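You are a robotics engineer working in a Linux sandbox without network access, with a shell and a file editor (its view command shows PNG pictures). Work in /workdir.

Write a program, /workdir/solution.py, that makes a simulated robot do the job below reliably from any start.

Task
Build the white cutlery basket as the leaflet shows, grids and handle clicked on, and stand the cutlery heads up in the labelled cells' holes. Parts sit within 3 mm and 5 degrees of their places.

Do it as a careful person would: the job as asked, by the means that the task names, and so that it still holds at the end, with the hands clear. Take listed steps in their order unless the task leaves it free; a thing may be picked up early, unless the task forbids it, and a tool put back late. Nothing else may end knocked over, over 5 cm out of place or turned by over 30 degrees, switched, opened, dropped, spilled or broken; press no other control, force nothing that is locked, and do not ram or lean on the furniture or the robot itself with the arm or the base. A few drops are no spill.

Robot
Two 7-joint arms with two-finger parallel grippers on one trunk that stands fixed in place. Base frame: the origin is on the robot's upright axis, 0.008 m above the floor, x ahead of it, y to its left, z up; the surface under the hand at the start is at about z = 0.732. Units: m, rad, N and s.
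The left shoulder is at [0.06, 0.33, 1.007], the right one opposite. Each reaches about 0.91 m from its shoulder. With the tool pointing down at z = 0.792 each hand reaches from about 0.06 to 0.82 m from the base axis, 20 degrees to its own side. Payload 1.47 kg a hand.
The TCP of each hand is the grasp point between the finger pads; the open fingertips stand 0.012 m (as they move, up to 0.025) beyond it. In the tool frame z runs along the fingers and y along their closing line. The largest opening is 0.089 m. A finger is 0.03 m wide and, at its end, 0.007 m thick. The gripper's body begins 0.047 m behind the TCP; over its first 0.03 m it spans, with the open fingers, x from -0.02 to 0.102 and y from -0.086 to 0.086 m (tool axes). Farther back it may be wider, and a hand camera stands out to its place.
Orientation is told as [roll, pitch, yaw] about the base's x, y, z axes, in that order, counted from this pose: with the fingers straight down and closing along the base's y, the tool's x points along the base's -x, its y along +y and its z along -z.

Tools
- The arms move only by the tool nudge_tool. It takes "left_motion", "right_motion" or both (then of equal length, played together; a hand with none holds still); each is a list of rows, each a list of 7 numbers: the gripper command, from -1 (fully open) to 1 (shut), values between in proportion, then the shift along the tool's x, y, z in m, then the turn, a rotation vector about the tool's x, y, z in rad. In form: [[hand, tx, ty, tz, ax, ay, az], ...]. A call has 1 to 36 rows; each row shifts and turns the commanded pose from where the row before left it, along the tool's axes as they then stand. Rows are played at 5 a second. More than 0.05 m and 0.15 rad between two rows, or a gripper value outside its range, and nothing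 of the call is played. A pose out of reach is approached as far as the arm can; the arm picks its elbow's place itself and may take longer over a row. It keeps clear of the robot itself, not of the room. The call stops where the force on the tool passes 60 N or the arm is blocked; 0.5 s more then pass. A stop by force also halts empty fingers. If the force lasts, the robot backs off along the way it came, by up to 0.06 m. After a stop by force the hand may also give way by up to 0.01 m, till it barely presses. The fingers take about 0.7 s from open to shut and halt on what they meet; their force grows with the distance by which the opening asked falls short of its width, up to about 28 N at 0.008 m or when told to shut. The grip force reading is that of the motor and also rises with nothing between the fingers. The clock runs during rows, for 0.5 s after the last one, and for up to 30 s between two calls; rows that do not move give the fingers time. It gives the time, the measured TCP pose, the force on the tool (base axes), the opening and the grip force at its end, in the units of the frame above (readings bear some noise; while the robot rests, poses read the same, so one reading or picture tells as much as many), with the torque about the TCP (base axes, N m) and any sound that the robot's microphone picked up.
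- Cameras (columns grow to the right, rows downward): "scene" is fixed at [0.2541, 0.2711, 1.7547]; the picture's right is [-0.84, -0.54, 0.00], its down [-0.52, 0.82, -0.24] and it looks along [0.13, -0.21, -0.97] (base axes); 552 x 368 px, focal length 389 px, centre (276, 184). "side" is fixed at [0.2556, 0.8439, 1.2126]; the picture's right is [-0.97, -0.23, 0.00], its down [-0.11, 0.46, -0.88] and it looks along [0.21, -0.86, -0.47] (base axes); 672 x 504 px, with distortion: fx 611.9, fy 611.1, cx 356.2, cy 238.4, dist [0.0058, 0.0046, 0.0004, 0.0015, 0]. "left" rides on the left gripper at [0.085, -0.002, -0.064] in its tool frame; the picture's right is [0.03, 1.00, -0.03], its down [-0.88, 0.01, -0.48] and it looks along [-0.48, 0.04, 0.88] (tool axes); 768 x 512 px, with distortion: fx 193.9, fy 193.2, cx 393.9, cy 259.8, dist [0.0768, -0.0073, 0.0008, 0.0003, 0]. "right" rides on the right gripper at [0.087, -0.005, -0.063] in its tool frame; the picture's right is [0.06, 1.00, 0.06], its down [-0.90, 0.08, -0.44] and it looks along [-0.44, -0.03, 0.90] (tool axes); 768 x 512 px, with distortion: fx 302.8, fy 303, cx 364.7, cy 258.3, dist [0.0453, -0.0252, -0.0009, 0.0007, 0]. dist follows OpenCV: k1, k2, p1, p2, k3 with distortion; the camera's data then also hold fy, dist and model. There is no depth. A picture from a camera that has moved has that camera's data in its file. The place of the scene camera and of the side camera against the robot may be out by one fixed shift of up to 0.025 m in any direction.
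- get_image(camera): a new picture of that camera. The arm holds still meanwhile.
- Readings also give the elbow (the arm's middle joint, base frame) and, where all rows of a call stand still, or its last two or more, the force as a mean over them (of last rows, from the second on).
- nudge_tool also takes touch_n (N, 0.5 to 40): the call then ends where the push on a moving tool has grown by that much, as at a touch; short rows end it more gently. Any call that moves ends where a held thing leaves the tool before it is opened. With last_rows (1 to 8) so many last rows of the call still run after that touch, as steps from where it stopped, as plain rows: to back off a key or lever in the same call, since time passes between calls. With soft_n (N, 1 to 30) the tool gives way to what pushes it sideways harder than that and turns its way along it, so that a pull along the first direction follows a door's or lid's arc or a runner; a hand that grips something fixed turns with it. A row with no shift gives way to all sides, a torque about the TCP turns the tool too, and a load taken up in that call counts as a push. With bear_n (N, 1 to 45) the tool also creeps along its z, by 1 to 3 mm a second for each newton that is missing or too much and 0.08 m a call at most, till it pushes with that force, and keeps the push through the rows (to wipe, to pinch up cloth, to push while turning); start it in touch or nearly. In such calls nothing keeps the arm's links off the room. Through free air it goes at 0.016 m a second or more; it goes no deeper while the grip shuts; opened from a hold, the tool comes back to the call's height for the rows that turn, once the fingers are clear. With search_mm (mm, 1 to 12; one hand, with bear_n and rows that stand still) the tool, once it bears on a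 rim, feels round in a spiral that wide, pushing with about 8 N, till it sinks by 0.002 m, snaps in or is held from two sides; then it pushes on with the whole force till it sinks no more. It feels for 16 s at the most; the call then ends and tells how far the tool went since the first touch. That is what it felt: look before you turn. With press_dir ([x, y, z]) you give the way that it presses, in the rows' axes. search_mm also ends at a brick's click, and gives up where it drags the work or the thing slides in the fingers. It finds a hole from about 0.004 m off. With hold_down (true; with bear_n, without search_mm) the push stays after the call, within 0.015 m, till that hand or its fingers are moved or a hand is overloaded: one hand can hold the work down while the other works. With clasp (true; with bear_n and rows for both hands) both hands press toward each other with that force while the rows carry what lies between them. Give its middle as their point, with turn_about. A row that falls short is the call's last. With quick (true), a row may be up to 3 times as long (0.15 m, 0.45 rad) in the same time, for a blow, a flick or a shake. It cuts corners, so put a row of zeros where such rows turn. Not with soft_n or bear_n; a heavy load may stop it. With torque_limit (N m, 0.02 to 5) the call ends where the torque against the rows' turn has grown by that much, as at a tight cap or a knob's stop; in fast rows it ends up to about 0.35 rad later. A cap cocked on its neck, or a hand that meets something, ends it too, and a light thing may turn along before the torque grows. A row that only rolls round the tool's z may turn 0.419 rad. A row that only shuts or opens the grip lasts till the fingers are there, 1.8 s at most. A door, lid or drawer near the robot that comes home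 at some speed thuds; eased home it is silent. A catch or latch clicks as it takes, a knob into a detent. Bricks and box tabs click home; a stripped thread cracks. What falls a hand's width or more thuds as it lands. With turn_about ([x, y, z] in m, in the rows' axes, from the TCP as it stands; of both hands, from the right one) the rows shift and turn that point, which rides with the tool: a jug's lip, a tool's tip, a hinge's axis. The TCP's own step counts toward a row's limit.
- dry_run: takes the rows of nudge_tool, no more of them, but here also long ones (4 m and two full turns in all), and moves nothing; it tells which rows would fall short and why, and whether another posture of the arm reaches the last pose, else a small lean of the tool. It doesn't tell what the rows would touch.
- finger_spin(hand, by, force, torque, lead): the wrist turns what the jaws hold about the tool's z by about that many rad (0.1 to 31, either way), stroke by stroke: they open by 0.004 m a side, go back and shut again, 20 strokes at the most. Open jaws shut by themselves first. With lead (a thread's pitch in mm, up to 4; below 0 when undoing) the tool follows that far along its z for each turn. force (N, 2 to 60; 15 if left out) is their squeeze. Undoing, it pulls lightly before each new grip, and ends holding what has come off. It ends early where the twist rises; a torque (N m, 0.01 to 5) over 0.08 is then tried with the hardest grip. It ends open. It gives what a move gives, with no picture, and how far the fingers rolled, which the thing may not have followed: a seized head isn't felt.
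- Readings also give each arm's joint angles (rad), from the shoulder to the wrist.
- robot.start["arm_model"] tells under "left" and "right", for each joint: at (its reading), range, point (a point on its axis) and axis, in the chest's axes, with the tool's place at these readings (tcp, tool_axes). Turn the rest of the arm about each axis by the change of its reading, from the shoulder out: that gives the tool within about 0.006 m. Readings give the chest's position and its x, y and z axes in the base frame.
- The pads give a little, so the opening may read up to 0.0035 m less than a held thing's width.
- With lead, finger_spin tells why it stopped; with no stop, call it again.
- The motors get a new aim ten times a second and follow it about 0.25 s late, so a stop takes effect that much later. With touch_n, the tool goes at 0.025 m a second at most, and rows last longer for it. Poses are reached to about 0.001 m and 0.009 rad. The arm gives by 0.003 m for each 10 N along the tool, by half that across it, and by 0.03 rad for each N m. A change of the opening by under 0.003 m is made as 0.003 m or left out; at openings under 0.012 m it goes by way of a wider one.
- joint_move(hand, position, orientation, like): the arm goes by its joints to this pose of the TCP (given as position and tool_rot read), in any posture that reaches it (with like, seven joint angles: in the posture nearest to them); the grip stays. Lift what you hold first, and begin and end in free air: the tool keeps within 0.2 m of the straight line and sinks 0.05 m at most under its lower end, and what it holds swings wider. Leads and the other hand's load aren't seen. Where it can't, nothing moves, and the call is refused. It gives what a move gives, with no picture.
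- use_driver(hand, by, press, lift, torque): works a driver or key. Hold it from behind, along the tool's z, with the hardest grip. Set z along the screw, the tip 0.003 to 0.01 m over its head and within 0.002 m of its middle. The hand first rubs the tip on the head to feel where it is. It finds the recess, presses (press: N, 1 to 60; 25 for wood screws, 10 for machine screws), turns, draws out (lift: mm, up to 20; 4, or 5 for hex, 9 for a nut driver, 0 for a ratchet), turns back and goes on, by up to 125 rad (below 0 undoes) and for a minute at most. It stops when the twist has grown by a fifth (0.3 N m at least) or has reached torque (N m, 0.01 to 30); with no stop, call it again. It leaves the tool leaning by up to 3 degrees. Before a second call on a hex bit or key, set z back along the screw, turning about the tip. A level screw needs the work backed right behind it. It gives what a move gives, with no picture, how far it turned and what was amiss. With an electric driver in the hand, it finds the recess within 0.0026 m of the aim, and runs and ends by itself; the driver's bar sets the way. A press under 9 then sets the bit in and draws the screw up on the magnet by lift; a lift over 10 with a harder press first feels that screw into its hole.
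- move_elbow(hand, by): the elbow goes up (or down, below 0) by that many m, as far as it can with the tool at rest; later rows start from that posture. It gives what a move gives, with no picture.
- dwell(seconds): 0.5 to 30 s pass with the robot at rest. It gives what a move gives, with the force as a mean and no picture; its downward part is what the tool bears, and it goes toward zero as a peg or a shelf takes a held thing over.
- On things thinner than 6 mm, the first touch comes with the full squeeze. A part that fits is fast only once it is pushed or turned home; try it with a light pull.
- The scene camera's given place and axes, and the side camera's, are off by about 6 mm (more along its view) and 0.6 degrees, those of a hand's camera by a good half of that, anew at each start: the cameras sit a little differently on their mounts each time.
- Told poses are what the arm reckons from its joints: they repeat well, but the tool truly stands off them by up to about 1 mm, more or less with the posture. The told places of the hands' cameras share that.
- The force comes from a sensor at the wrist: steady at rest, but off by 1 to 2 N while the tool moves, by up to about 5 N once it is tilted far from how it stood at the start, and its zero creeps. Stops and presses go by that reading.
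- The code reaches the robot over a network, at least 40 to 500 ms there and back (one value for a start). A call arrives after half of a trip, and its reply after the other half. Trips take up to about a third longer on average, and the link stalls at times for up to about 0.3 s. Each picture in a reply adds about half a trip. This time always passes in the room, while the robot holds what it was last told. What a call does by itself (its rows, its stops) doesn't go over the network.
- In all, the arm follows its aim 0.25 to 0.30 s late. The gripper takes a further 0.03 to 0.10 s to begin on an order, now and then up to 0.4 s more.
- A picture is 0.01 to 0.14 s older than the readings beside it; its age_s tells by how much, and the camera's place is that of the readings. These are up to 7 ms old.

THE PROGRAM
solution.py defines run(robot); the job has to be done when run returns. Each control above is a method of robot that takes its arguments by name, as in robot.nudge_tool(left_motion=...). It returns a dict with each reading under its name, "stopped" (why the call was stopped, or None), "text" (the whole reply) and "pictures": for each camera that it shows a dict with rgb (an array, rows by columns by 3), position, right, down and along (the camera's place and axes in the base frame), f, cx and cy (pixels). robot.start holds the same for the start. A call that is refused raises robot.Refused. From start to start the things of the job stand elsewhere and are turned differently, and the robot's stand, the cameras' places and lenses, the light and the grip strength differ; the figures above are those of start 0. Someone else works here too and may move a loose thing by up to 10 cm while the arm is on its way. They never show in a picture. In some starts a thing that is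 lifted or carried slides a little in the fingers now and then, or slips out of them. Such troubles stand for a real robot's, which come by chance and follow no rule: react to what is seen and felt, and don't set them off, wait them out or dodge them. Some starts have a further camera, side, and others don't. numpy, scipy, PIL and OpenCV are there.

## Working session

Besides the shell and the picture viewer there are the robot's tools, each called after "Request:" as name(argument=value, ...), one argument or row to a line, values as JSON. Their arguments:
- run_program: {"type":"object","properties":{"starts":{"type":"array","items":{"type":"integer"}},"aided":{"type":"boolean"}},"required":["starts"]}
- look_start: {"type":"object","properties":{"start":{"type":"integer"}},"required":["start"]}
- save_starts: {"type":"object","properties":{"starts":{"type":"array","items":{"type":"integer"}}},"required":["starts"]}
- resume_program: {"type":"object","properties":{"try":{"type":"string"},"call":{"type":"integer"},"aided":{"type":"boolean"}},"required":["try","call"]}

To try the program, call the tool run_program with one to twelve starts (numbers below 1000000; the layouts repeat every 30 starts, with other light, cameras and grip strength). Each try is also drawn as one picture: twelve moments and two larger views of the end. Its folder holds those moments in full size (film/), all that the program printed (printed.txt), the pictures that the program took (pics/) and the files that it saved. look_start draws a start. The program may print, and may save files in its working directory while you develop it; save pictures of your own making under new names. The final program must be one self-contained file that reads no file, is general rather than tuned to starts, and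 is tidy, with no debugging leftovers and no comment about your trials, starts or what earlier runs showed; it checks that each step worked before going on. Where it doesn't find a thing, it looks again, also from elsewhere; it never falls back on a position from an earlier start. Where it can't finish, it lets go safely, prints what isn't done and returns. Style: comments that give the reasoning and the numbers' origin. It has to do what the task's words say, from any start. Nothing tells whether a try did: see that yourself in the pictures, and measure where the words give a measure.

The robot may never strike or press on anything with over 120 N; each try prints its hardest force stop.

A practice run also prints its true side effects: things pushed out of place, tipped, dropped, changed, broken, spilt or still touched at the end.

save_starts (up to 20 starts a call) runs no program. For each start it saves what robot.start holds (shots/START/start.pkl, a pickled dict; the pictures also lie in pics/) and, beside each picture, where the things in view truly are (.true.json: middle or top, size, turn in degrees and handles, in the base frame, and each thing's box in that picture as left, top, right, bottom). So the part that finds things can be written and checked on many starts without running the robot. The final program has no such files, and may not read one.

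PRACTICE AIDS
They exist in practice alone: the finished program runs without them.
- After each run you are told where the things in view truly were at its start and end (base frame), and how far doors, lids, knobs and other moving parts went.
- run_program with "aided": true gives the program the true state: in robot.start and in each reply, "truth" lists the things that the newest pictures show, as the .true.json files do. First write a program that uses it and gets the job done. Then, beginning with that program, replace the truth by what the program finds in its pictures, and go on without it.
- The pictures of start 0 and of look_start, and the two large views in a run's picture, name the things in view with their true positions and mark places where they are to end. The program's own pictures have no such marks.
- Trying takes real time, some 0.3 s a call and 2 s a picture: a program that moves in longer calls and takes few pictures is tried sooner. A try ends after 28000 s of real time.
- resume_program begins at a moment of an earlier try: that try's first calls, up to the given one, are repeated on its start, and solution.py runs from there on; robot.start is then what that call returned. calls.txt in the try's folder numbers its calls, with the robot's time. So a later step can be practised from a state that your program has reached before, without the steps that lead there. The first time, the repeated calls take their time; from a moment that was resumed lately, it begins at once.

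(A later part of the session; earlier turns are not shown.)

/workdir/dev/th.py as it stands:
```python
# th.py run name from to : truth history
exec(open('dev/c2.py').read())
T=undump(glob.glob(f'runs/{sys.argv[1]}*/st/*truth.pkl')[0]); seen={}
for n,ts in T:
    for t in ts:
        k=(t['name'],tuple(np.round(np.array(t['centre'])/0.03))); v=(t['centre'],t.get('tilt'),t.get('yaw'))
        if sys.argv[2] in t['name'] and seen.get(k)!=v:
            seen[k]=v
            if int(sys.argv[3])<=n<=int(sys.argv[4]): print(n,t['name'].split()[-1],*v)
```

```bash
cd /workdir && cat src/k_job.py
```

```text
# ----------------------------------------------------------------------------------------------
# The job
# ----------------------------------------------------------------------------------------------

# The grey dividers are sought last, when all that may hide them or look like them is known.
NUMBERS = {"grid": 3, "handle": 1, "fork": 2, "spoon": 2, "teaspoon": 2, "divider": 2}


class Seat:
    def __init__(self, kind, place):
        self.kind, self.place, self.part = kind, pose(np.array(place) * kind.shape.unit), None
        self.goals = [Goal(self.place @ twin, [self.place @ step @ twin for step in kind.entry], kind.mouth, kind.guided - MM)
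                      for twin in kind.twins[:2]]

    def misfit(self, part, basket):
        """How far the part is over this seat, and how far off the way into it."""
        over = part.middle[2] - apply(basket @ self.place, self.kind.middle)[2]
        return over, norm((part.middle - apply(basket @ self.place, self.kind.middle))[:2])

    def holds(self, part, basket):
        over, aside = self.misfit(part, basket)
        return abs(over) < self.kind.guided and aside < 0.006


class Job:
    def __init__(self, robot):
        self.rig = Rig(robot)
        self.scene = self.seats = None

    def overview(self):
        """Pictures from high up that show the whole board, and the basket's rough pose in them."""
        views = []
        for ahead, lean in ((0.42, 0.4), (0.5, 0.6), (0.33, 0.3)):
            for arm in self.rig.arms:
                T = hand_pose(arm.linkage.shoulder * [1, 0.7, 1] + [ahead, 0.05, 0.11], 0, lean)
                stance = self.rig.space(arm).stance(arm, T)
                if stance:
                    arm.swing(T, stance.joints)
            views += [self.rig.picture(arm) for arm in self.rig.arms]
            score, guess = find_board(views, 0.75)
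            if score > 0.4:
                return views, guess
        raise Trouble("the board was not found")

    def zone_views(self, arm, middle):
        """Pictures of a patch of the board from the left, the right, above and the front."""
        side = 1 if arm is self.rig.left else -1
        return self.rig.look(arm, middle[None], [(side * 1.3, 0.5, 0.29), (0, 0, 0.3), (-side * 1.4, 0.6, 0.28),
                                                 (0, 0.7, 0.28)])

    def survey(self):
        rig = self.rig
        far, guess = self.overview()
        rig.scene, close = Scene(guess, 1.0), []
        for arm, side in ((rig.right, -1), (rig.left, 1)):
            close += rig.look(arm, rig.scene.point([[0, 0, RIM[2]]]),
                              [(side * 1.5, 0.6, 0.24), (0, 0, 0.19), (0, 0.65, 0.2), (-side * 1.4, 0.6, 0.25)])
            far += self.zone_views(arm, rig.scene.point([-50, side * 260, 20]))
            rig.park(arm)
        basket, scale, quality = calibrate(close, far, guess)
        if quality < FOUND:
            raise Trouble("the basket's rim was not found")
        rig.scene = self.scene = Scene(basket, scale)
        self.scene.learn_colours(close + far)
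        self.scene.search(close + far, self.missing())
        self.scene.lost += list(self.scene.point([(-80, 220, 20), (-80, -260, 20)]))  # for what is still missing
        divider, grid, handle = self.scene.kinds[:3]
        # The leaflet's order. The grids go on from the left, so that the next gap faces the watcher.
        self.seats = ([Seat(divider, (0, y, FLOOR)) for y in (SLOT_Y, -SLOT_Y)]
                      + [Seat(grid, (0, y, RIM[2] - PLUG)) for y in (CELL_Y, 0, -CELL_Y)]
                      + [Seat(handle, (SOCKET[0], 0, HANDLE_SEAT))]
                      + [Seat(kind, (0, y + hole, FLOOR)) for kind, y in self.scene.read_labels(close)
                         for hole in (HOLE_Y, -HOLE_Y)])

    def missing(self):
        kinds = {kind.name: kind for kind in self.scene.kinds}
        wanted = collections.Counter({kinds[name]: number for name, number in NUMBERS.items()})
        return wanted - collections.Counter(part.kind for part in self.scene.parts)

    def loose(self, kind=None):
        return [part for part in self.scene.parts if not part.seated and kind in (None, part.kind)]

    def find_basket(self):
        """Find the basket anew, near its last place or by the board."""
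        scene = self.scene
        views = [view for arm in self.rig.arms for view in self.zone_views(arm, scene.point([0, 0, RIM[2]]))]
        for guess in (scene.basket, find_board(views, scene.basket[2, 3])[1]):
            last = scene.basket
            scene.move_basket(guess)
            scene.sure = share(scene.register(views, *WIDE_SEARCH)) > FOUND
            if scene.sure:
                return
            scene.move_basket(last)
        raise Trouble("the basket was not found again")

    def find_parts(self, kind):
        """Look for lost parts where they were last, then all over till there is one of this kind."""
        scene = self.scene
        zones = list(scene.point([(-50, 260, 20), (-50, -260, 20), (-130, 0, 20), (60, 90, 20), (60, -90, 20)]))
        while self.missing() and (scene.lost or zones and not self.loose(kind)):
            middle = (scene.lost or zones).pop(0)
            views = self.zone_views(self.rig.left if middle[1] > 0 else self.rig.right, middle)
            if len(views) > 1:
                scene.search(views, self.missing())
        scene.lost.clear()
        if not self.loose(kind):
            raise Trouble(f"no {kind.name} was found")

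    def plan_direct(self, seat, parts, failed):
        """Cutlery that no hand could square afterwards is let go as low as can be."""
        short = seat.kind.head and not plan_finish(self.rig, parts[0], seat.place, 0.04)
        return (short and plan_transfer(self.rig, parts, [goal._replace(fall=0.012) for goal in seat.goals], failed)
                or plan_transfer(self.rig, parts, seat.goals, failed))

    def plan_detour(self, parts, failed):
        """A plan that lays one of the parts where it is easier to take, or moves what hems it in."""
        def distance(other):
            return min(norm(other.middle - part.middle) for part in parts)

        for part in sorted(self.loose(), key=distance):
            for rest in part.kind.rests if distance(part) < 0.12 else ():
                if plan := plan_transfer(self.rig, [part], lay_bys(self.scene, part, rest), failed):
                    return plan
        for part in parts:
            self.scene.lose(part)
        raise Trouble(f"there is no way to take the {parts[0].kind.name}")

    def carry(self, seat, failed):
        """Put a part into the seat. True if it was felt or heard to go home."""
        self.find_parts(seat.kind)
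        seat.part = next((part for part in self.loose(seat.kind) if seat.holds(part, self.scene.basket)), None)
        if seat.part:  # pulling it out again could lift the basket
            return False
        for _ in range(4):
            parts = self.loose(seat.kind)
            direct = self.plan_direct(seat, parts, failed)
            plan = direct or self.plan_detour(parts, failed)
            transfer = Transfer(self.rig, plan)
            try:
                transfer.fetch()
                if direct:
                    home, seat.part = transfer.deliver(), transfer.part
                    return home
                transfer.set_down()
            except Trouble:
                failed.append(plan)
                transfer.give_back()
                if direct and seat.misfit(transfer.part, self.scene.basket)[1] < 0.006:
                    seat.part = transfer.part  # it left the hand right over its seat, so it may be in it
                else:
                    self.scene.lose(transfer.part)
                raise
        raise Trouble(f"no {seat.kind.name} can be taken to its place")

    def vacate(self, seat):
        self.scene.lose(seat.part)
        seat.part = None
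        raise Trouble(f"the {seat.kind.name} is not in its place")

    def locate(self, seat):
        """Find the part at its seat in both cameras or, failing that, from other places."""
        def fit(start):
            return fit_pose(kind.whole, place @ pivot @ start @ inv(pivot), views, scene.bodies(part), (5, 3, 1.5, 1),
                            (0.001, 0.001, 0.002, 0.05, 0.05, 0.3), pivot)

        scene, kind, part, pivot = self.scene, seat.kind, seat.part, shift(z=seat.kind.guided)
        if kind.head:  # it stands on its flat foot, or else it leans by 7 degrees against the hole's edge
            leans = [np.eye(4)] + [turn(rot(EZ * angle) @ EX, 0.12) for angle in spaced(np.pi, 0.8)]
            starts = [lean @ turn(EZ, yaw) for lean in leans for yaw in (0, 0.5, -0.5)]
        else:
            starts = [shift(z=height) for height in np.arange(0, kind.guided + 0.004, 0.005)]
        views = [self.rig.picture(arm) for arm in self.rig.arms]
        for arm in (None, *self.rig.arms):
            views += self.rig.look(arm, part.middle[None] + 0.05 * EZ, [(0.6, 0.9, 0.2)]) if arm else []
            scene.register(views)
            place = scene.basket @ seat.place
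            T, counts = max(map(fit, starts), key=lambda fit: share(fit[1]))
            if share(counts) > FOUND:
                part.T = T
                return
        self.vacate(seat)

    def come_over(self, seat, mouth):
        """Bring a hand near the part in its seat; returns what plan_finish does."""
        plan = plan_finish(self.rig, seat.part, seat.place, mouth)
        if not plan:
            raise Trouble(f"no hand can get at the {seat.kind.name} in its place")
        arm, grip, hover = plan
        self.rig.travel_over(arm, hover)
        arm.set_gap(grip.width)
        return plan

    def push_home(self, seat):
        """Push on the part with shut fingers; True if it clicks or is felt at its seat's height."""
        place, (over, _) = self.scene.basket @ seat.place, seat.misfit(seat.part, self.scene.basket)
        arm, push, hover = self.come_over(seat, max(0, over))
        free, arm.heard_snap, point = arm.force, False, EZ * fingertip(0)
        touched = not arm.feel(hover.T, raised(place @ push.T, -0.006), speed=0.015)
        level, depth = (apply(T, point)[2] for T in (place @ push.T, arm.tool))
        if touched and seat.kind.snaps:
            depth = arm.press(point, level - 0.004, free)
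        arm.move(hover.T, speed=0.05)
        return arm.heard_snap or abs(depth - level) < 0.0035

    def square(self, seat):
        """Pinch a head by its faces and stand the piece upright."""
        place = self.scene.basket @ seat.place
        arm, grip, hover = self.come_over(seat, 0.04)
        # The pads turn the head and take out a lean toward them; one along them has to be followed.
        hole, axis = EZ * seat.kind.guided, place[:3, :3].T @ seat.part.T[:3, 2]
        leaning = place @ about(hole, turn(EX, -axis[1] * (abs(axis[1]) > 0.06))) @ grip.T
        if arm.move(hover.T, speed=0.1) and arm.feel(leaning):
            arm.set_gap(0)
            arm.feel(place @ grip.T, speed=0.015)
            arm.set_gap(grip.width)
        arm.move(hover.T, speed=0.05)
        self.rig.face(arm, apply(place, [hole]), (0, 0.9, 0.2))  # from above, its camera sees the head edge-on

    def stand_upright(self, seat):
        """A piece that drops into its hole may spin or tip, so square it till it is seen to be right."""
        for attempt in range(4):
            self.locate(seat)
            off = np.degrees(rotvec(inv(self.scene.basket @ seat.place) @ seat.part.T))
            if attempt and norm(off[:2]) < 4 and abs(off[2]) < 5:  # by sight alone it is only known to 4 degrees
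                return
            with contextlib.suppress(Trouble):
                self.square(seat)
        print(f"Not done: a {seat.kind.name} still looks {norm(off):.0f} degrees askew.")

    def drive_home(self, seat, home):
        """A divider is hidden in its slot, so it is checked by touch alone; the rest also by sight."""
        def is_seen_within(height):
            self.locate(seat)
            over, aside = seat.misfit(seat.part, self.scene.basket)
            return over < height and aside < 0.004

        if not home and (not seat.kind.snaps or is_seen_within(seat.kind.guided + MM)):
            home = self.push_home(seat)
        if not home or seat.kind.snaps and not is_seen_within(SEATED):
            self.vacate(seat)

    def fill(self, seat, failed):
        if not self.scene.sure:
            self.find_basket()
        home = not seat.part and self.carry(seat, failed)
        if seat.kind.head:
            self.stand_upright(seat)
        else:
            self.drive_home(seat, home)
        seat.part.T, seat.part.seated = self.scene.basket @ seat.place, True

    def do(self):
        persist(self.survey, 3)
        for seat in self.seats:
            persist(functools.partial(self.fill, seat, []), 8)

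    def clear_hands(self):
        for arm in sorted(self.rig.arms, key=lambda arm: -arm.tool[2, 3]):
            with contextlib.suppress(Trouble):
                self.rig.park(arm)


def persist(step, attempts):
    for _ in range(attempts - 1):
        try:
            return step()
        except Trouble as trouble:
            print(f"Trying again: {trouble}.")
    return step()


def run(robot):
    job = Job(robot)
    try:
        job.do()
        print("The basket is built and the cutlery stands in it.")
    except (Trouble, robot.Refused) as trouble:
        left = [seat.kind.name for seat in job.seats if not (seat.part and seat.part.seated)] if job.seats else NUMBERS
        print(f"Stopped: {trouble}. Not fitted: {', '.join(left)}.")
    job.clear_hands()
```

```bash
cd /workdir && cat src/g_arm.py src/h_rig.py
```

```text
# ----------------------------------------------------------------------------------------------
# Driving one arm
# ----------------------------------------------------------------------------------------------

ZERO_AXES = np.diag([-1.0, 1.0, -1.0])  # the tool's axes at roll = pitch = yaw = 0


class Arm:
    """One arm with its hand camera and the part that it holds (`held` is its pose in tool axes).

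    Rows count from the commanded pose, not from the measured one, so that is kept in `aim`.
    """

    def __init__(self, robot, name):
        self.robot, self.name = robot, name
        self.linkage = Linkage(robot.start["arm_model"][name], np.array(robot.start["chest position"]))
        self.camera = Camera()
        self.part = self.held = self.width = None
        self.heard_snap = self.parking = False
        self._note(robot.start)
        self.aim, self.asked_gap = self.tool, self.gap
        self.mount = inv(self.tool) @ told_place(robot.start["pictures"][name])

    def _note(self, reply):
        def reading(key):
            return np.array(reply[f"{self.name}_{key}"], float)

        axes = Rotation.from_euler("xyz", reading("tool_rot")).as_matrix() @ ZERO_AXES
        self.tool, self.joints = pose(reading("position"), axes), reading("joint angles")
        self.force, self.gap = reading("ft_force"), float(reading("finger_gap"))
        self.heard_snap |= any(sound in str(reply.get("heard")) for sound in ("snap", "click"))
        if self.part:
            self.part.T = self.tool @ self.held

    def _check_load(self):
        # The pads give by under 1 mm on these parts; on nothing, they go on shutting.
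        if self.part and self.gap < self.width - 0.0025:
            name, self.part = self.part.kind.name, None
            raise Trouble(f"the {name} left the {self.name} hand")

    def bodies(self, T=None):
        """The hand and its load as (shape, pose) pairs, with the tool at T or where it is."""
        T = self.tool if T is None else T
        return [(hand_shape(self.gap), T), *(self.part.bodies(T @ self.held) if self.part else ())]

    def move(self, *path, speed=0.2, **options):
        """Go along straight lines through the poses; False if the call was stopped.

        Rows are played at 5 a second; the speed also holds for the wrist, 0.3 m behind the TCP.
        Two still rows at the end give a mean force.
        """
        poses = []
        for A, B in zip([self.aim, *path], path):
            distance, angle = apart(A, B)
            count = max(1, int(np.ceil(max(distance, 0.3 * angle) * 5 / speed)))
            poses += [between(A, B, (i + 1) / count) for i in range(count)]
        poses += 2 * poses[-1:]
        return all(self._play(poses[first:first + 36], options) for first in range(0, len(poses), 36))

    def _play(self, poses, options):
        """One call. The robot takes rows to four decimals, so each row makes up for the rounding so far."""
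        command, rows, aims = float(np.clip(1 - 2 * self.asked_gap / WIDEST, -1, 1)), [], [self.aim]
        for T in poses:
            step = inv(aims[-1]) @ T
            rows.append(np.round([*step[:3, 3], *rotvec(step)], 4).tolist())
            aims.append(aims[-1] @ nudged(rows[-1]))
        reply = self.robot.nudge_tool(**{f"{self.name}_motion": [[command, *row] for row in rows]}, **options)
        self._note(reply)
        self.aim = self.tool if reply["stopped"] else aims[-1]
        if "on the row's line" in (reply["stopped"] or ""):
            self.aim = min((between(A, B, s) for A, B in itertools.pairwise(aims) for s in np.linspace(0, 1, 21)),
                           key=lambda T: apart(T, self.tool) @ np.array([1, 0.1]))
        self._check_load()
        return not reply["stopped"]

    def feel(self, *path, force=4.0, speed=0.025):
        """Move until a touch; the force reading is off by up to 2 N on the way."""
        return self.move(*path, speed=speed, touch_n=force)

    def press(self, point, lowest, free):
        """Push down till a snap is heard, and return how low the point (in tool axes) got.

        `free` is the force reading before the touch. At long reach the arm gives by up to 1 mm a
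        newton, partly sideways, which would tip the basket. So each step steers the point back over
        its place and yields to the side force.
        """
        start = apply(self.tool, point)
        for _ in range(20):
            here, push = apply(self.tool, point), self.force - free
            if self.heard_snap or here[2] < lowest or push[2] > 25:
                break
            aside = (start - here + 0.15 * MM * push) * [1, 1, 0]
            self.move(pose(aside - 3 * MM * EZ) @ self.aim, speed=0.015)
        # Push fits take up to 42 N. An arm left pushing that hard counts as blocked, so the rest is
        # done in strokes that come back within the call.
        give = (self.aim - self.tool)[:3, 3] / max(push[2], 25)
        for force in (35, 42, 50):
            if not self.heard_snap and apply(self.tool, point)[2] > lowest and (self.force - free)[2] > 15:
                self.move(*3 * [pose(give * (force - push[2])) @ self.aim], self.aim, speed=0.02)
        self.move(self.tool, speed=0.03)
        return apply(self.tool, point)[2]

    def set_gap(self, gap):
        if gap != self.asked_gap:
            self.asked_gap = gap
            self.move(self.aim, self.aim)

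    def swing(self, T, joints, splits=3):
        """Go to T by the joints, ending in this posture; False if the robot finds no way.

        The robot leaves a way that bows out by 0.2 m or sags by 0.05 m for one of its own, and with
        a load it refuses long ones. Such ways are taken in halves.
        """
        halfway = (self.joints + joints) / 2
        middle = self.linkage.forward(halfway)[0][0]
        bow, sag = apart(middle, between(self.tool, T, 0.5))[0], min(self.tool[2, 3], T[2, 3]) - middle[2, 3]
        if not splits or bow < 0.13 and sag < 0.03:
            with contextlib.suppress(self.robot.Refused):
                return self._joint_move(T, joints)
        return splits > 0 and self.swing(middle, halfway, splits - 1) and self.swing(T, joints, splits - 1)

    def _joint_move(self, T, joints):
        with warnings.catch_warnings(action="ignore"):  # a level tool has no unique angles; any will do
            angles = Rotation.from_matrix(T[:3, :3] @ ZERO_AXES).as_euler("xyz")
        reply = self.robot.joint_move(hand=self.name, position=T[:3, 3].tolist(),
                                      orientation=angles.tolist(), like=joints.tolist())
        self._note(self.robot.dwell(seconds=0.5))
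        self.aim = self.tool if reply["stopped"] else T
        self._check_load()
        return not reply["stopped"]


# ----------------------------------------------------------------------------------------------
# Moving both arms among the things
# ----------------------------------------------------------------------------------------------

TRAVEL_HEIGHT = 0.115  # over the board: above any loose part, wherever it may have been put
SIGHT_LEAN = 0.305     # the cameras' freest line of sight is this far from the fingers' direction

Stance = collections.namedtuple("Stance", "T joints cost")


def cheapest(options, complete):
    """The best of (cost, option) pairs. complete(option) is slow and gives None or (more cost, result)."""
    best_cost, best, in_vain = np.inf, None, 0
    for cost, option in sorted(options, key=lambda pair: pair[0]):
        if cost >= best_cost - 0.3 - 0.03 * in_vain:  # the longer the search, the more it has to promise
            break
        found, in_vain = complete(option), in_vain + 1
        if found and cost + found[0] < best_cost:
            best_cost, best, in_vain = cost + found[0], found[1], 0
    return best


class Space:
    """Clearance from the room, from (shape, pose) pairs and from arms given as (arm, joints)."""

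    def __init__(self, scene, bodies, arms=()):
        self.scene = scene
        self.points = np.vstack([np.full((1, 3), 9.0)] + [apply(T, shape.skin) for shape, T in bodies])
        self.radii = np.zeros(len(self.points))
        for arm, joints in arms:
            _, balls, radii = arm.linkage.forward(joints)
            self.points, self.radii = np.vstack([self.points, balls[0]]), np.append(self.radii, radii)

    def room(self, points):
        """Distance from the top, the wall beyond the table's right end and the leaflet behind the board."""
        if not self.scene:
            return points[..., 1] + 0.49
        x, y, z = np.moveaxis(apply(inv(self.scene.basket), points), -1, 0)
        leaflet = np.maximum(0.8 * (0.16 + 0.72 * z - x), np.maximum(abs(y) - 0.3, z - 0.27))
        return np.minimum(self.scene.over_top(points), np.minimum(y + 0.63, leaflet))

    def gap(self, bodies):
        gaps = []
        for shape, T in bodies:
            points = apply(inv(T), self.points)
            near = np.all((points > shape.skin.min(0) - 0.1) & (points < shape.skin.max(0) + 0.1), axis=1)
            gaps += [np.min(shape.distance(points[near]) - self.radii[near], initial=0.1),
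                     self.room(apply(T, shape.skin)).min()]
        return min(gaps)

    def link_gap(self, arm, joints):
        _, (balls,), radii = arm.linkage.forward(joints)
        return min((norm(balls[:, None] - self.points) - self.radii - radii[:, None]).min(),
                   (self.room(balls) - radii).min())

    def stance(self, arm, T, near=None):
        """The best free posture that reaches T, or the one that follows on from `near`; else None."""
        linkage = arm.linkage
        q = linkage.inverse(T)
        if not len(q):
            return None
        _, balls, radii = linkage.forward(q)
        room = (self.room(balls) - radii).min(1)
        slack = np.minimum(q - linkage.low, linkage.high - q).min(1)
        # Best is an untwisted arm with its elbow up and bent, off the wall and off its joint limits.
        cost = (0.5 * abs(q[:, 2]) + 5 * (q[:, 5] < 0) + 2 * ramp(balls[:, 0, 2] - linkage.shoulder[2], 0.1, -0.05)
                + 2 * ramp(room, 0.05, 0) + 2 * ramp(slack, 0.35, 0.1) + 2 * ramp(q[:, 3], 1.15, 0.6)
                + 2 * (abs(q[:, 0]) > 2))
        order = cost + 0.15 * norm(q - arm.joints) if near is None else norm(q - near) + 0.3 * cost
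        for i in np.argsort(order + 99 * (room < 0.005))[:40:8]:
            if self.link_gap(arm, q[i]) > 0.005 and (near is None or abs(q[i] - near).max() < 0.9):
                return Stance(T, q[i], cost[i])
        return None


class Rig:
    """Both arms. Long ways go by the joints, so that the elbows' places are chosen here."""

    def __init__(self, robot):
        self.left, self.right = self.arms = Arm(robot, "left"), Arm(robot, "right")
        self.scene = None

    def other(self, arm):
        return self.right if arm is self.left else self.left

    def space(self, arm):
        other = self.other(arm)
        things = self.scene.bodies(arm.part) if self.scene else []
        return Space(self.scene, things + other.bodies(), [(other, other.joints)])

    def height(self, arm, T):
        """How high the lowest point of the hand and its load would be over the board."""
        lowest = min(apply(place, shape.skin)[:, 2].min() for shape, place in arm.bodies(T))
        return lowest - self.scene.basket[2, 3] if self.scene else np.inf

    def picture(self, arm):
        picture = arm.robot.get_image(camera=arm.name)["pictures"][arm.name]
        return View(picture, arm.camera, arm.tool, [(hand_shape(a.gap, 2.0, a is not arm), a.tool) for a in self.arms])

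    def _ways_out(self, arm, stance, space):
        """Stances in free air that a straight line joins to this one, with their distances."""
        T, ways = stance.T, []
        up = EZ * max(0.0, TRAVEL_HEIGHT - self.height(arm, T))
        home, tight = unit((arm.linkage.shoulder - T[:3, 3]) * [1, 1, 0]), space.gap(arm.bodies(T))
        steps = [0 * EZ] + [d * way for d in (0.04, 0.09, 0.16) for way in (-T[:3, 2], EZ, unit(EZ + home), home)]
        for step in np.unique(np.round(steps, 2), axis=0):
            out = pose(up + step) @ T
            shares = np.linspace(1, 0, int(norm(up + step) / 0.015) + 1, endpoint=False)
            if all(space.gap(arm.bodies(between(T, out, s))) > min(tight - MM, 0.003 + 0.01 * s) for s in shares):
                way = space.stance(arm, out, stance.joints)
                if way:
                    ways.append(way._replace(cost=norm(step) + 0.02 * way.cost))
        return ways

    def _swing_is_free(self, arm, start, end, space):
        q = np.linspace(start, end, int(abs(end - start).max() / 0.07) + 3)
        return all(self.height(arm, T) > TRAVEL_HEIGHT - 0.008 and space.gap(arm.bodies(T)) > 0.01
                   and space.link_gap(arm, joints) > 0 for T, joints in zip(arm.linkage.forward(q)[0][1:], q[1:]))

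    def _routes(self, arm, stance):
        """Stances with free swings between them: direct ones, and as a last resort with a turning point."""
        space, linkage, random = self.space(arm), arm.linkage, np.random.default_rng(0)
        pairs = itertools.product(self._ways_out(arm, Stance(arm.aim, arm.joints, 0), space),
                                  self._ways_out(arm, stance, space))
        pairs = sorted(pairs, key=lambda pair: pair[0].cost + pair[1].cost)
        yield from (pair for pair in pairs if self._swing_is_free(arm, pair[0].joints, pair[1].joints, space))
        if not any(map(self.is_parked, self.arms)):
            return
        for (start, end), spread in zip(itertools.cycle(pairs), np.linspace(0.2, 0.8, 600)):
            via = np.clip(random.normal((start.joints + end.joints) / 2, spread), linkage.low + 0.3, linkage.high - 0.3)
            if all(self._swing_is_free(arm, via, joints, space) for joints in (start.joints, end.joints)):
                yield start, Stance(linkage.forward(via)[0][0], via, 0), end

    def travel_over(self, arm, stance, has_right_of_way=True):
        """Swing to free air next to the stance, from where a straight line leads to it."""
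        for start, *stops in itertools.islice(self._routes(arm, stance), 6):
            if apart(arm.aim, start.T)[0] > MM and not arm.move(start.T):
                raise Trouble(f"the {arm.name} hand was stopped on its way up")
            if all(arm.swing(stop.T, stop.joints) for stop in stops):
                return
        if not has_right_of_way or self.is_parked(self.other(arm)):
            raise Trouble(f"no free way for the {arm.name} hand")
        self.park(self.other(arm))
        self.travel_over(arm, stance)

    def travel(self, arm, stance, has_right_of_way=True):
        self.travel_over(arm, stance, has_right_of_way)
        if apart(arm.aim, stance.T)[0] > MM and not arm.move(stance.T, speed=0.1):
            raise Trouble(f"the {arm.name} hand was stopped on its way in")

    @staticmethod
    def park_pose(arm):
        return hand_pose(arm.linkage.shoulder * [1, 0.9, 1] + [0.33, 0.05, 0.08], 0, SIGHT_LEAN)

    def is_parked(self, arm):
        return arm.parking or apart(arm.tool, self.park_pose(arm))[0] < 0.01

    def park(self, arm):
        stance = self.space(arm).stance(arm, self.park_pose(arm))
        if not stance:
            raise Trouble(f"no room to park the {arm.name} hand")
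        arm.parking = True
        try:
            self.travel(arm, stance)
        finally:
            arm.parking = False

    def vantage(self, arm, points, azimuth, tilt, distance, space, blinds):
        """A stance from which the camera sees the points past the blinds, about as asked.

        The line of sight is tilted from straight down toward the azimuth, which is in the basket's axes.
        """
        def complete(option):
            aside, steeper, farther, heading = option
            swing = rot((tilt + steeper) * rot(EZ * (yaw + azimuth + aside)) @ -EY)
            eye = points.mean(0) + swing @ EZ * distance * farther
            axes = swing @ hand_pose(eye, heading, SIGHT_LEAN)[:3, :3]
            T = pose(eye - axes @ arm.mount[:3, 3], axes)
            if self.height(arm, T) < TRAVEL_HEIGHT or space.gap(arm.bodies(T)) < 0.025:
                return None
            stance = space.stance(arm, T)
            hidden = np.any([s.hides(apply(inv(B), points), apply(inv(B), eye)) for s, B in blinds], axis=0)
            return stance and (0.3 * stance.cost + 3 * np.mean(hidden), stance)

        yaw = rotvec(self.scene.basket)[2]
        options = itertools.product((0, 0.25, -0.25, 0.5, -0.5, 0.9, -0.9), (0, 0.2, -0.2, 0.4, -0.4, 0.7),
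                                    (1, 1.2, 1.5), (0, 0.7, -0.7))
        return cheapest((((abs(a) + abs(s) + 2 * (f - 1) + 0.3 * abs(h)), (a, s, f, h)) for a, s, f, h in options), complete)

    def face(self, arm, points, sight):
        """Turn the camera on the points from about this (azimuth, tilt, distance); False if it can't be."""
        stance = self.vantage(arm, points, *sight, self.space(arm), self.other(arm).bodies())
        with contextlib.suppress(Trouble):
            if stance:
                self.travel(arm, stance)
                return True
        return False

    def look(self, arm, points, sights):
        return [self.picture(arm) for sight in sights if self.face(arm, points, sight)]
```

```bash
cd /workdir && sed -n 150,337p src/c_shapes.py; awk '$1>=66 && $1<=84' runs/029_start1/trace.txt | cut -c1-200
```

```text
        block((-15, 15), side * np.array([half - 2, half + 24]), (tip - 60, tip - 42))
        block((-15, 15), side * np.array([half / 2, 55 + 0.74 * half]), (-85, tip - 54))
    block((-30, 30), (-51, 51), (-80, -37))
    block((-58, 38), (-50, 50), (-150, -78))
    block((-45, 45), (-55, 55), (-290, -150))
    if with_camera:
        block((72, 112), (-15, 15), (-100, -60))
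        block((38, 80), (-8, 8), (-125, -90))
    return shape


def open_fingertips():
    shape = Shape(colour="black")
    for side in (-1, 1):
        shape.box((0, side * (WIDEST / MM + 9) / 2, 4.2), (30, 9, 16), 2)
    return shape


# The kit's drawing sizes in mm. One common factor, measured on the basket, scales all of them.
# The basket's axes: origin under its middle, y along it, x toward the side with the sockets.
RIM = np.array([51.6, 255.2, 81.2])
WALL, FLOOR = 3.0, 3.7
SLOT_Y, CELL_Y, HOLE_Y = 42.3, 84.5, 20.6
SOCKET = np.array([32.8, 42.6, 73.2])
HANDLE_SEAT = 45.8
PLUG, GRID_TOP = 6.1, 17.3
ROD = 104.5
BOARD, BOARD_X = np.array([305.8, 745.5, 11.6]), -38.0


def basket_shape(scale):
    shape = Shape(scale)
    width, length, height = RIM
    shape.frame((0, 0, height), (width, length, 0), EZ, BRIGHT_INSIDE)
    shape.frame((0, 0, height), (width - 2 * WALL, length - 2 * WALL, 0), EZ, DARK_INSIDE)
    shape.box((0, 0, FLOOR / 2), (width, length, FLOOR))
    for side in (-1, 1):
        shape.box((side * (width - WALL) / 2, 0, height / 2), (WALL, length, height))
        shape.box((0, side * (length - WALL) / 2, height / 2), (width, WALL, height))
        shape.box(SOCKET * [1, side, 1] - [0, 0, 16], (15, 15, 32))
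        shape.oval(SOCKET * [1, side, 1], (15, 15, 0), EZ, BRIGHT_INSIDE)
    return shape


def board_shape(scale):
    """The board's wooden holders, in the basket's axes."""
    shape = Shape(scale)
    for side in (-1, 1):
        shape.box((0, side * 129.5, 9), (76, 35, 18))
        shape.box((67, 271.5 + side * SOCKET[1], 10.5), (20, 20, 21))
    for y in (165.5, 177.7, 208.8, 221):
        shape.box((-37.5, y, 7.5), (49, 7, 15))
    for x in (-129, -51, -4):
        shape.box((x, -258, 7), (8, 220, 14))
    return shape


# The tool's pose in the part's axes, the fingers' opening on the part and those to let it go, best first.
Grip = collections.namedtuple("Grip", "T width releases cost")

FLAT = rot(EY * -np.pi / 2)


class Kind:
    """One sort of part. Its axes are the basket's when it is fitted; its origin goes in first.

    `mouth` is how far over its seat it first meets the basket, below `guided` the basket guides
    it, and `play` is how far off it may come (all given in mm). `entry` are poses, counted from
    its seat, that it passes on the way in.
    """

    def __init__(self, name, shape, middle, mouth, guided, play, snaps=False, head=None):
        self.name, self.shape, self.snaps, self.head = name, shape, snaps, head
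        self.middle = EZ * middle * shape.unit
        self.mouth, self.guided, self.play = mouth * shape.unit, guided * shape.unit, play * MM
        self.whole = copy.copy(shape)
        self.whole.rims = shape.rims + (head.rims if head else [])
        self.twins = [np.eye(4), turn(EZ, np.pi)]
        self.laid = FLAT if head else np.eye(3)
        self.rests = [self.laid]  # the ways in which it can be put down, best first
        self.grips, self.finishes, self.entry = [], [], []

    def offset(self, A, B):
        """How far the part's farthest point moves between two poses, not counting turns onto itself."""
        skin = self.shape.skin[::7]
        return min(norm(apply(A @ twin, skin) - apply(B, skin)).max() for twin in self.twins)

    def pinch(self, point, past, closing, approach, width, cost):
        """Grips whose fingertips end `past` mm beyond the point, with the camera on either side."""
        width = width * self.shape.unit
        place = np.array(point) * self.shape.unit + approach * (past * MM - fingertip(width))
        releases = width + np.array([0.018, 0.012] if self.head else [0.01])  # a falling head needs room
        return [Grip(pose(place, np.column_stack([np.cross(y, approach), y, approach])), width, releases, cost)
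                for y in (closing, -closing)]

    def pushes(self, top, on_corner):
        """Shut fingers on the part's top, with the middle of their ends or with their lowest corner."""
        return [Grip(hand_pose(EZ * top * self.shape.unit, 0, lean)
                     @ shift(0.015 * np.sign(lean) * on_corner, 0, -fingertip(0)), 0, [0], abs(lean)) for lean in LEANS[:7]]


# Upright grips are best; leaning ones reach farther. The pads stay flat on the part either way.
LEANS = np.radians([0, 12, -12, 24, -24, 36, -36, 48, -48, 58, -58, 68, -68])


def divider_kind(scale):
    kind = Kind("divider", Shape(scale, "grey").box((0, 0, 38.2), (45, 4, 76.4)), 38.2, RIM[2] - FLOOR, 63, 1.1)
    kind.twins += [T @ about(kind.middle, turn(EY, np.pi)) for T in kind.twins]
    for lean in LEANS:
        kind.grips += kind.pinch((0, 0, 76.4 - 9), 9 * np.cos(2 * lean).clip(0.4), EY, rot(EY * lean) @ -EZ, 4, abs(lean))
    for side in (-1, 1):  # lying flat, it is taken by its edges
        kind.grips += kind.pinch((0, 0, 76.4 - 12), 1.3, EX, side * EY, 45, 2)
    kind.finishes, kind.rests = kind.pushes(76.4, on_corner=True), [rot(EX * np.pi / 2), kind.laid]
    return kind


def grid_kind(scale):
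    shape = Shape(scale, "teal").box((0, 0, (PLUG + GRID_TOP) / 2), (51.6, 83.5, GRID_TOP - PLUG))
    shape.box((0, 0, PLUG / 2), (45, 78, PLUG))
    for side in (-1, 1):
        shape.oval((0, side * HOLE_Y, GRID_TOP), (14.5, 14.5, 0), EZ, DARK_INSIDE)
        shape.oval((0, side * HOLE_Y, 0), (14.5, 14.5, 0), -EZ, DARK_INSIDE)
    kind = Kind("grid", shape, (PLUG + GRID_TOP) / 2, GRID_TOP - PLUG, 3.2, 1.1, snaps=True)
    # The plug has 0.3 mm of room a side, less than the arm can keep to. So one corner dips in 2 mm
    # clear of the walls and slides up to them, and only then is the grid levelled.
    dipped = about(np.array([-22.5, 39, 0]) * shape.unit, turn((-0.06, -0.1, 0), 1))
    kind.entry = [pose(np.array(place) * MM) @ dipped for place in ((2, -2, 13), (2, -2, 3), (-1.3, 0, 3))]
    kind.entry += [pose(np.array(place) * MM) for place in ((-1.3, 0.3, 3), (0, 0, 3))]
    kind.finishes = kind.pushes(GRID_TOP, on_corner=True)
    kind.rests += [rot(EX * np.pi / 2), rot(EX * -np.pi / 2)]  # on end: halfway from upside down
    for lean, y in itertools.product(LEANS, (0, 12, -12, 24, -24)):
        # The plate is as wide as the rim, so the fingers' lowest corner ends 1.5 mm over its underside.
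        tips = (0, y + 15 * np.sin(lean) * np.cos(lean), PLUG + 1.5 + 15 * abs(np.sin(lean)) / scale)
        kind.grips += kind.pinch(tips, 0, EX, rot(EX * lean) @ -EZ, 51.6, 1.5 * abs(lean) + abs(y) / 40)
        if abs(lean) < 0.3:  # on the table, right beside the board, only its top 5 mm can be had
            kind.grips += kind.pinch(tips, -5, EX, rot(EX * lean) @ -EZ, 51.6, 3 + 5 * abs(lean) + abs(y) / 40)
    return kind


def handle_kind(scale):
    shape = Shape(scale, "teal").box((0, 0, 89.4), (11.4, 98, 18), 3.5)
    legs = (-SOCKET[1], SOCKET[1])
    for y in legs:
        shape.box((0, y, 44), (7.2, 7.2, 88), 3.6).end((0, y, 0), 4.5, -EZ)
    kind = Kind("handle", shape, 89.4, RIM[2] - PLUG + GRID_TOP - HANDLE_SEAT, 21, 1.8, snaps=True)
    # Lying flat or far off, it is taken by a leg, with the fingers' corner 3.2 mm past its axis.
    for y, side, (z, lean) in itertools.product(legs, (-1, 1), ((73, 0), (72, 0.25), (71, 0.5), (68, 0.8), (40, 0))):
        approach, along = (np.array([side, 1, 1]) * (rot(EY * lean) @ way) for way in (EX, EZ))
        kind.grips += kind.pinch((3.2 * side, y, z) - 15 * along, 0, EY, approach, 7.2, 3 + abs(lean - 0.25))
    for lean in LEANS:
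        kind.grips += kind.pinch((0, 0, 89.4), 11, EX, rot(EX * lean) @ -EZ, 11.4, abs(lean))
    kind.finishes, kind.rests = kind.pushes(98.4, on_corner=False), [FLAT, FLAT.T, kind.laid]
    return kind


def cutlery_kind(scale, name, colour, outline, edge):
    """A round handle, a flat neck and a head with this outline and thickness at its edge."""
    shape = Shape(scale, colour).box((0, 0, ROD / 2), (11.2, 11.2, ROD), 5.6)
    shape.end((0, 0, 0), 7, -EZ).end((0, 0, ROD), 7, EZ)
    head, (_, start), (half, end) = Shape(scale), outline[0], np.max(outline, axis=0)
    head.box((0, 0, (ROD + start) / 2), (2, 5.4, start - ROD)).plate([(2.7, ROD + 2), (2.7, start)], 2)
    head.box((0, 0, (start + end) / 2), (4, 2 * half, end - start)).plate(outline, edge)
    top = RIM[2] - PLUG + GRID_TOP - FLOOR
    kind = Kind(name, shape, ROD / 2, top, top - 12, 2.0, head=head)
    # At 68 mm the fingers just clear the rack's upper rail. Over the rail they only get a shallow
    # hold, but one that lets the piece down to within 7 mm of the floor.
    deep = itertools.product((68, 50), (9, 4.5), (0, 0.12, -0.12, 0.24, -0.24), (0, 0.2, -0.2, 0.4, -0.4, 0.7, -0.7))
    shallow = itertools.product([99], (2.4, 1.8), [0], spaced(0.2, 0.08))
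    for z, past, lean, roll in (*deep, *shallow):
        for axes in (rot(EZ * roll), rot(EZ * (roll + np.pi))):
            kind.grips += kind.pinch((0, 0, z), past, axes @ EY, axes @ rot(EY * lean) @ EX, 11.2,
                                     abs(68 - z) / 12 + (9 - past) / 5 + abs(lean) + abs(roll))
    # Once it stands in its hole, fingers that shut on the head's faces turn it square.
    for gap, y, z, lean in itertools.product((44, 32, 22), (0, -7), (0, 9), [*LEANS, 0.52, -0.52, 1.4, -1.4]):
        grips = kind.pinch((0, y, (start + end) / 2 + z), 8, EX, rot(EX * lean) @ -EZ, gap,
                           abs(lean) + (44 - gap - y + 2 * z) / 25)
        kind.finishes += [grip._replace(releases=[grip.width]) for grip in grips]
    return kind


def kit(scale):
    def bowl(start, width, length):
        return [(width / 2 * np.sin(a), start + length / 2 * (1 - np.cos(a))) for a in np.linspace(0.2, np.pi, 16)]

    return [divider_kind(scale), grid_kind(scale), handle_kind(scale),
            cutlery_kind(scale, "fork", "blue", [(2.7, 130.5), (10.8, 141), (10.8, 150), (9.7, 184.5)], 2),
            cutlery_kind(scale, "spoon", "red", bowl(128, 34.4, 53), 1),
            cutlery_kind(scale, "teaspoon", "yellow", bowl(115.5, 23.9, 36), 1)]
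72 140s fetched gap 3.5/3.9 g 77:63 [ 0.2 -0.7 -0.1]; t 93:101 ; t 92:57 ; t 89:187 ; t 92:119 ; g 64:50 ; g 83:66 [ 0.1 -0.5 -0.2]; t 93:91 ; t 85:51 ; t 90:188 ; t 92:110 ; g 70:79 ; g 90:87 [-0.1  
74 144s !! joint_move {'stopped': 'stopped (left hand): the held thing left the tool; the commanded pose is now the measured one', 'heard': 'thud', 'stopped (left hand)': 'the held thing left the tool
75 145s TROUBLE the divider left the left hand grey 70:79; grey 81:64/86:66/90:87;
76 147s  finish left 0.42 0 cpu 0.19
83 168s push_home divider False
83 168s TROUBLE the divider is not in its place grey 70:79; grey 81:64/86:66/90:87;
```

```bash
cd /workdir && sed -n 66,84p runs/029_start1/calls.txt | cut -c1-150; python3 dev/th.py 029_start1 'grey' 70 84 | cut -c1-200; ls runs/029_start1; for s in 2 3 7 11 13 21 25; do echo == $s; grep -c . runs/029_start$s/calls.txt; cat runs/029_start$s/printed.txt | cut -c1-150; done
```

```text
66 129.5 s get_image
67 132.2 s nudge_tool
68 132.4 s get_image
69 135.5 s nudge_tool
70 135.8 s get_image
71 137.8 s nudge_tool
72 140.2 s nudge_tool
73 142.2 s nudge_tool
74 144.0 s joint_move
75 145.2 s dwell
76 147.3 s nudge_tool
77 149.3 s nudge_tool
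78 150.8 s joint_move
79 151.9 s dwell
80 153.7 s nudge_tool
81 161.6 s nudge_tool
82 164.5 s nudge_tool
83 168.5 s nudge_tool
84 170.9 s joint_move
72 divider [0.632, 0.163, 0.817] 2 -83.0
73 divider [0.632, 0.163, 0.907] 2 -83.0
74 divider [0.831, 0.107, 0.756] 85 148.0
75 divider [0.825, 0.116, 0.745] 90 -112.0
calls.txt
film
film.png
im
pics
printed.txt
solution.py
st
trace.txt
== 2
880
Trying again: the divider left the left hand.
The basket is built and the cutlery stands in it.
== 3
611
The basket is built and the cutlery stands in it.
== 7
602
Not done: a fork still looks 5 degrees askew.
The basket is built and the cutlery stands in it.
== 11
551
The basket is built and the cutlery stands in it.
== 13
784
Trying again: the handle did not go in.
The basket is built and the cutlery stands in it.
== 21
539
Trying again: the grid left the left hand.
The basket is built and the cutlery stands in it.
== 25
578
Trying again: the fingers shut to 0.0 mm, which is not the handle.
The basket is built and the cutlery stands in it.
```

View /workdir/runs/029_start1/film.png

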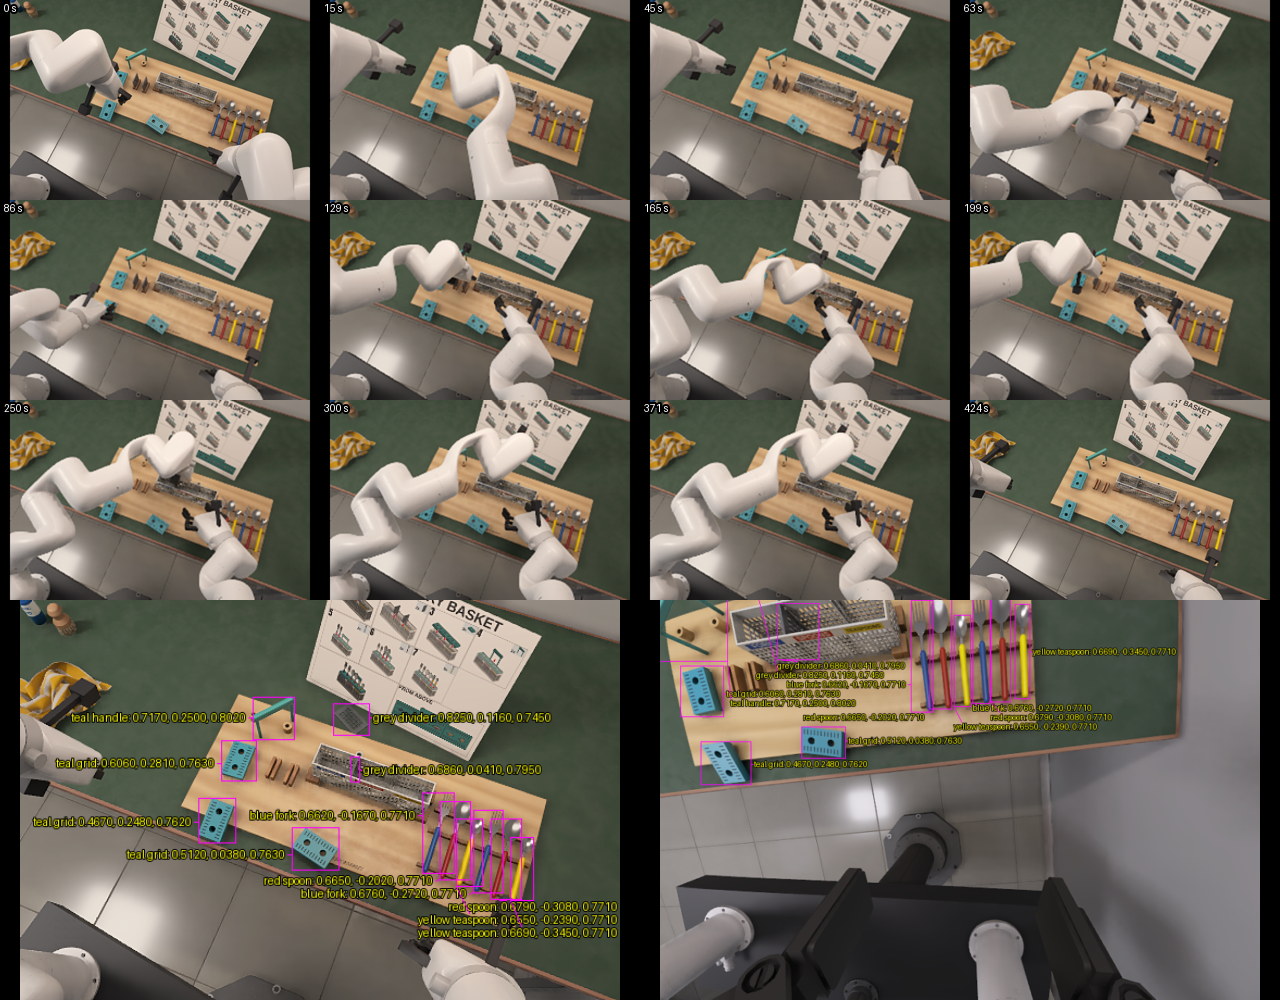

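```bash
cd /workdir && cat dev/spy.py dev/e10.py | cut -c1-220 | head -150
```

```text
import pickle,time,os,sys,io,traceback
np.set_printoptions(suppress=True,precision=2,linewidth=200)
class Spy:
    def __init__(s,r): s.r=r; s.start=r.start; s.Refused=r.Refused; s.n=0; s.f=open('trace.txt','w'); s.clock=0; s.truth=None; s.truths=[]
    def __getattr__(s,name):
        if name.startswith('__'): raise AttributeError(name)
        def call(**k):
            s.n+=1
            try: o=getattr(s.r,name)(**k)
            except s.r.Refused as e: s.n-=1; P('REFUSED',name,k.get('hand'),str(e)[:150]); raise
            s.clock=o.get('clock',s.clock); s.truth=o.get('truth') or s.truth
            if o.get('truth'): s.truths.append((s.n,o['truth']))
            ex={a:str(v)[:220] for a,v in o.items() if not a.startswith(('left','right','chest','stopped in')) and a not in('text','pictures','truth','stops so far','clock','arm_model') and v and 'as was asked' not in st
            if ex: P('!!',name,ex)
            if name=='joint_move':
                d=abs(np.array(o[k['hand']+'_joint angles'])-k['like']).max()
                if d>0.3: P('!! posture differs',np.array(k['like']),o[k['hand']+'_joint angles'])
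            s.last=o
            return o
        return call
def P(*a): print(SPY.n,'%.0fs'%SPY.clock,*[round(float(v),2) if isinstance(v,(float,np.floating)) else v for v in a],file=SPY.f,flush=True)
class Pk(pickle.Pickler):
    def persistent_id(s,o):
        if isinstance(o,Spy): return 'SPY'
        if isinstance(o,type) and globals().get(o.__name__) is o and o.__name__!='Rotation': return o.__name__
        if isinstance(o,np.ndarray) and o.ndim==3 and id(o) in PICS: return PICS[id(o)][0]
class Un(pickle.Unpickler):
    def persistent_load(s,p):
        if not p.endswith('.png'): return globals().get(p)
        a=cv2.imread(p)[...,::-1].astype(np.float32); PICS[id(a)]=(p,None); return a
PICS={}
def dump(name,o):
    os.makedirs('st',exist_ok=True); Pk(open('st/%03d_%s.pkl'%(SPY.n,name),'wb')).dump(o)
def undump(f): return Un(open(f,'rb')).load()
def wrapm(cls,name,before=None,after=None):
    f=getattr(cls,name) if cls else globals()[name]
    def g(*a,**k):
        if before: before(*a,**k)
        t=time.process_time(); r=f(*a,**k)
        if after: after(r,time.process_time()-t,*a,**k)
        return r
    setattr(cls,name,g) if cls else globals().__setitem__(name,g)
def _pic(v,t,rig,arm):
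    os.makedirs('im',exist_ok=True); v.n=SPY.n; v.hand=arm.name; f=os.path.abspath('im/%03d_%s.png'%(SPY.n,arm.name)); cv2.imwrite(f,v.rgb[...,::-1].astype('u1'),[cv2.IMWRITE_PNG_COMPRESSION,1]); PICS[id(v.rgb)]=(f,None)
def where(S,T): return '%s tilt%.0f yaw%.0f'%((apply(inv(S.basket),T[:3,3])*1000).round(1),np.degrees(np.arccos(np.clip(T[2,2],-1,1))),np.degrees(np.arctan2(-T[0,1],T[1,1])))
def hooks():
    wrapm(Rig,'picture',after=_pic)
    wrapm(None,'calibrate',lambda *a:dump('calib',a),lambda r,t,c,f,g:P('calib',len(c),len(f),r[0][:3,3]*1000,'k %.4f'%r[1],r[2],'cpu',t))
def pq(cn): return '/'.join('%d:%d'%(100*share(c),c[1]) for c in np.reshape(cn,(-1,2)) if c[1])
def hooks2():
    C=[]
    def fp(r,t,shape,T,*a): C.append((shape,T,r))
    wrapm(None,'fit_pose',after=fp)
    wrapm(None,'plan_transfer',after=lambda p,t,rig,parts,*a:P('PLAN',*((p.pick.part.kind.name,p.arm.name,'cost',p.grip.cost,'at',where(rig.scene,p.pick.part.T),'open',p.pick.opening*1000,'to',where(rig.scene,rig.scene.b
    def st(s):
        a=s.arm; D=inv(s.goal)@s.part.T; return '%s r%s F%s gap%.1f'%((D[:3,3]*1000).round(2),np.degrees(rotvec(D)).round(1),a.force.round(1),a.gap*1000)
    def g1(r,t,s):
        D=s.arm.held@s.grip.T; P('gauge',st(s),'slid',(D[:3,3]*1000).round(1),np.degrees(rotvec(D)).round(1),pq(max(C,key=lambda c:share(c[2][1]))[2][1]),len(C),'cpu',t)
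    wrapm(Transfer,'gauge',lambda s:(C.clear(),globals().__setitem__('TR',s)),g1)
    def r0(S,views,*a,**k): S._b=S.basket; S._t=[v.told for v in views]; dump('reg',(S,views,globals().get('TR')))
    wrapm(Scene,'register',r0,lambda r,t,S,views,*a,**k:P(' reg',pq(r.reshape(len(views),-1,2).sum(1)),((S.basket-S._b)[:3,3]*1000).round(2),*[((v.told-T)[:3,3]*1000).round(1) for v,T in zip(views[:2],S._t)]))
    for n in ('steer','lower','insert','let_go'): wrapm(Transfer,n,after=lambda r,t,s,*a,n=n:P(' '+n,st(s),'' if r is None else r))
    def f1(r,t,s): P('fetched gap %.1f/%.1f'%(s.arm.gap*1000,s.grip.width*1000),*['%s %s %s;'%(sh.colour[0],pq(c[-1]),((B-A)[:3,3]*1000).round(1) if len(c)>1 or i==0 else '') for i,(sh,A,(B,c)) in enumerate(C)])
    wrapm(Transfer,'fetch',lambda s:C.clear(),f1)
    def pw(r,t,s):
        if t>0.01: e=apply(inv(s.goal),(s.watcher.tool@s.watcher.mount)[:3,3]); P(' post',bool(s.post),(e*1000).round(),'cpu',t)
    wrapm(Transfer,'post_watcher',after=pw)
    wrapm(Rig,'park',lambda r,a:P(' park',a.name))
    def pr(a,point,lowest,free):
        a.L=[]; m=a.move
        def mv(*p,**k): r=m(*p,**k); a.L.append('%.1f%s%s'%((apply(a.tool,point)[2]-lowest)*1000,(a.force-free).round(),'*'*a.heard_snap)); return r
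        a.move=mv
    wrapm(Arm,'press',pr,lambda r,t,a,*p:(P(' press',*a.L),vars(a).pop('move')))
    wrapm(Trouble,'__init__',lambda e,m:P('TROUBLE',m,*['%s %s;'%(sh.colour,pq(c)) for sh,A,(B,c) in C[-2:]]))
    wrapm(Scene,'search',lambda S,v,w:dump('search',(S,v,w)),lambda r,t,S,v,w:P('search',len(v),{k.name:n for k,n in w.items()},'->',len(S.parts),'cpu',t))
    wrapm(Job,'fill',lambda j,*s:dump('job',j))
    wrapm(Job,'push_home',after=lambda r,t,j,s:P('push_home',s.kind.name,r))
    def loc(r,t,j,s):
        D=inv(j.scene.basket@s.place)@s.part.T; ts=[t for n,x in SPY.truths[-2:] for t in x if t['name'].split()[-1]==s.kind.name]; q=min(ts,key=lambda t:norm(np.array(t['centre'])-s.part.middle)) if ts else None
        P('locate',s.kind.name,((apply(D,EZ*s.kind.guided)-EZ*s.kind.guided)*1000).round(1),np.degrees(rotvec(D)).round(1),pq(max(C,key=lambda c:share(c[2][1]))[2][1]),q and ('true',q.get('tilt'),round((q['yaw']+180-np.d
    wrapm(Job,'locate',lambda j,s:(C.clear(),globals().__setitem__('TR',s)),loc)
    wrapm(None,'plan_finish',after=lambda r,t,*a:P(' finish',*((r[0].name,r[1].cost,r[1].width*1000) if r else ['none']),'cpu',t))
_run=run
def run(robot):
    global SPY
    SPY=Spy(robot); hooks(); hooks2()
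    try: _run(SPY)
    finally: dump('truth',SPY.truths); P('end',time.process_time())
```

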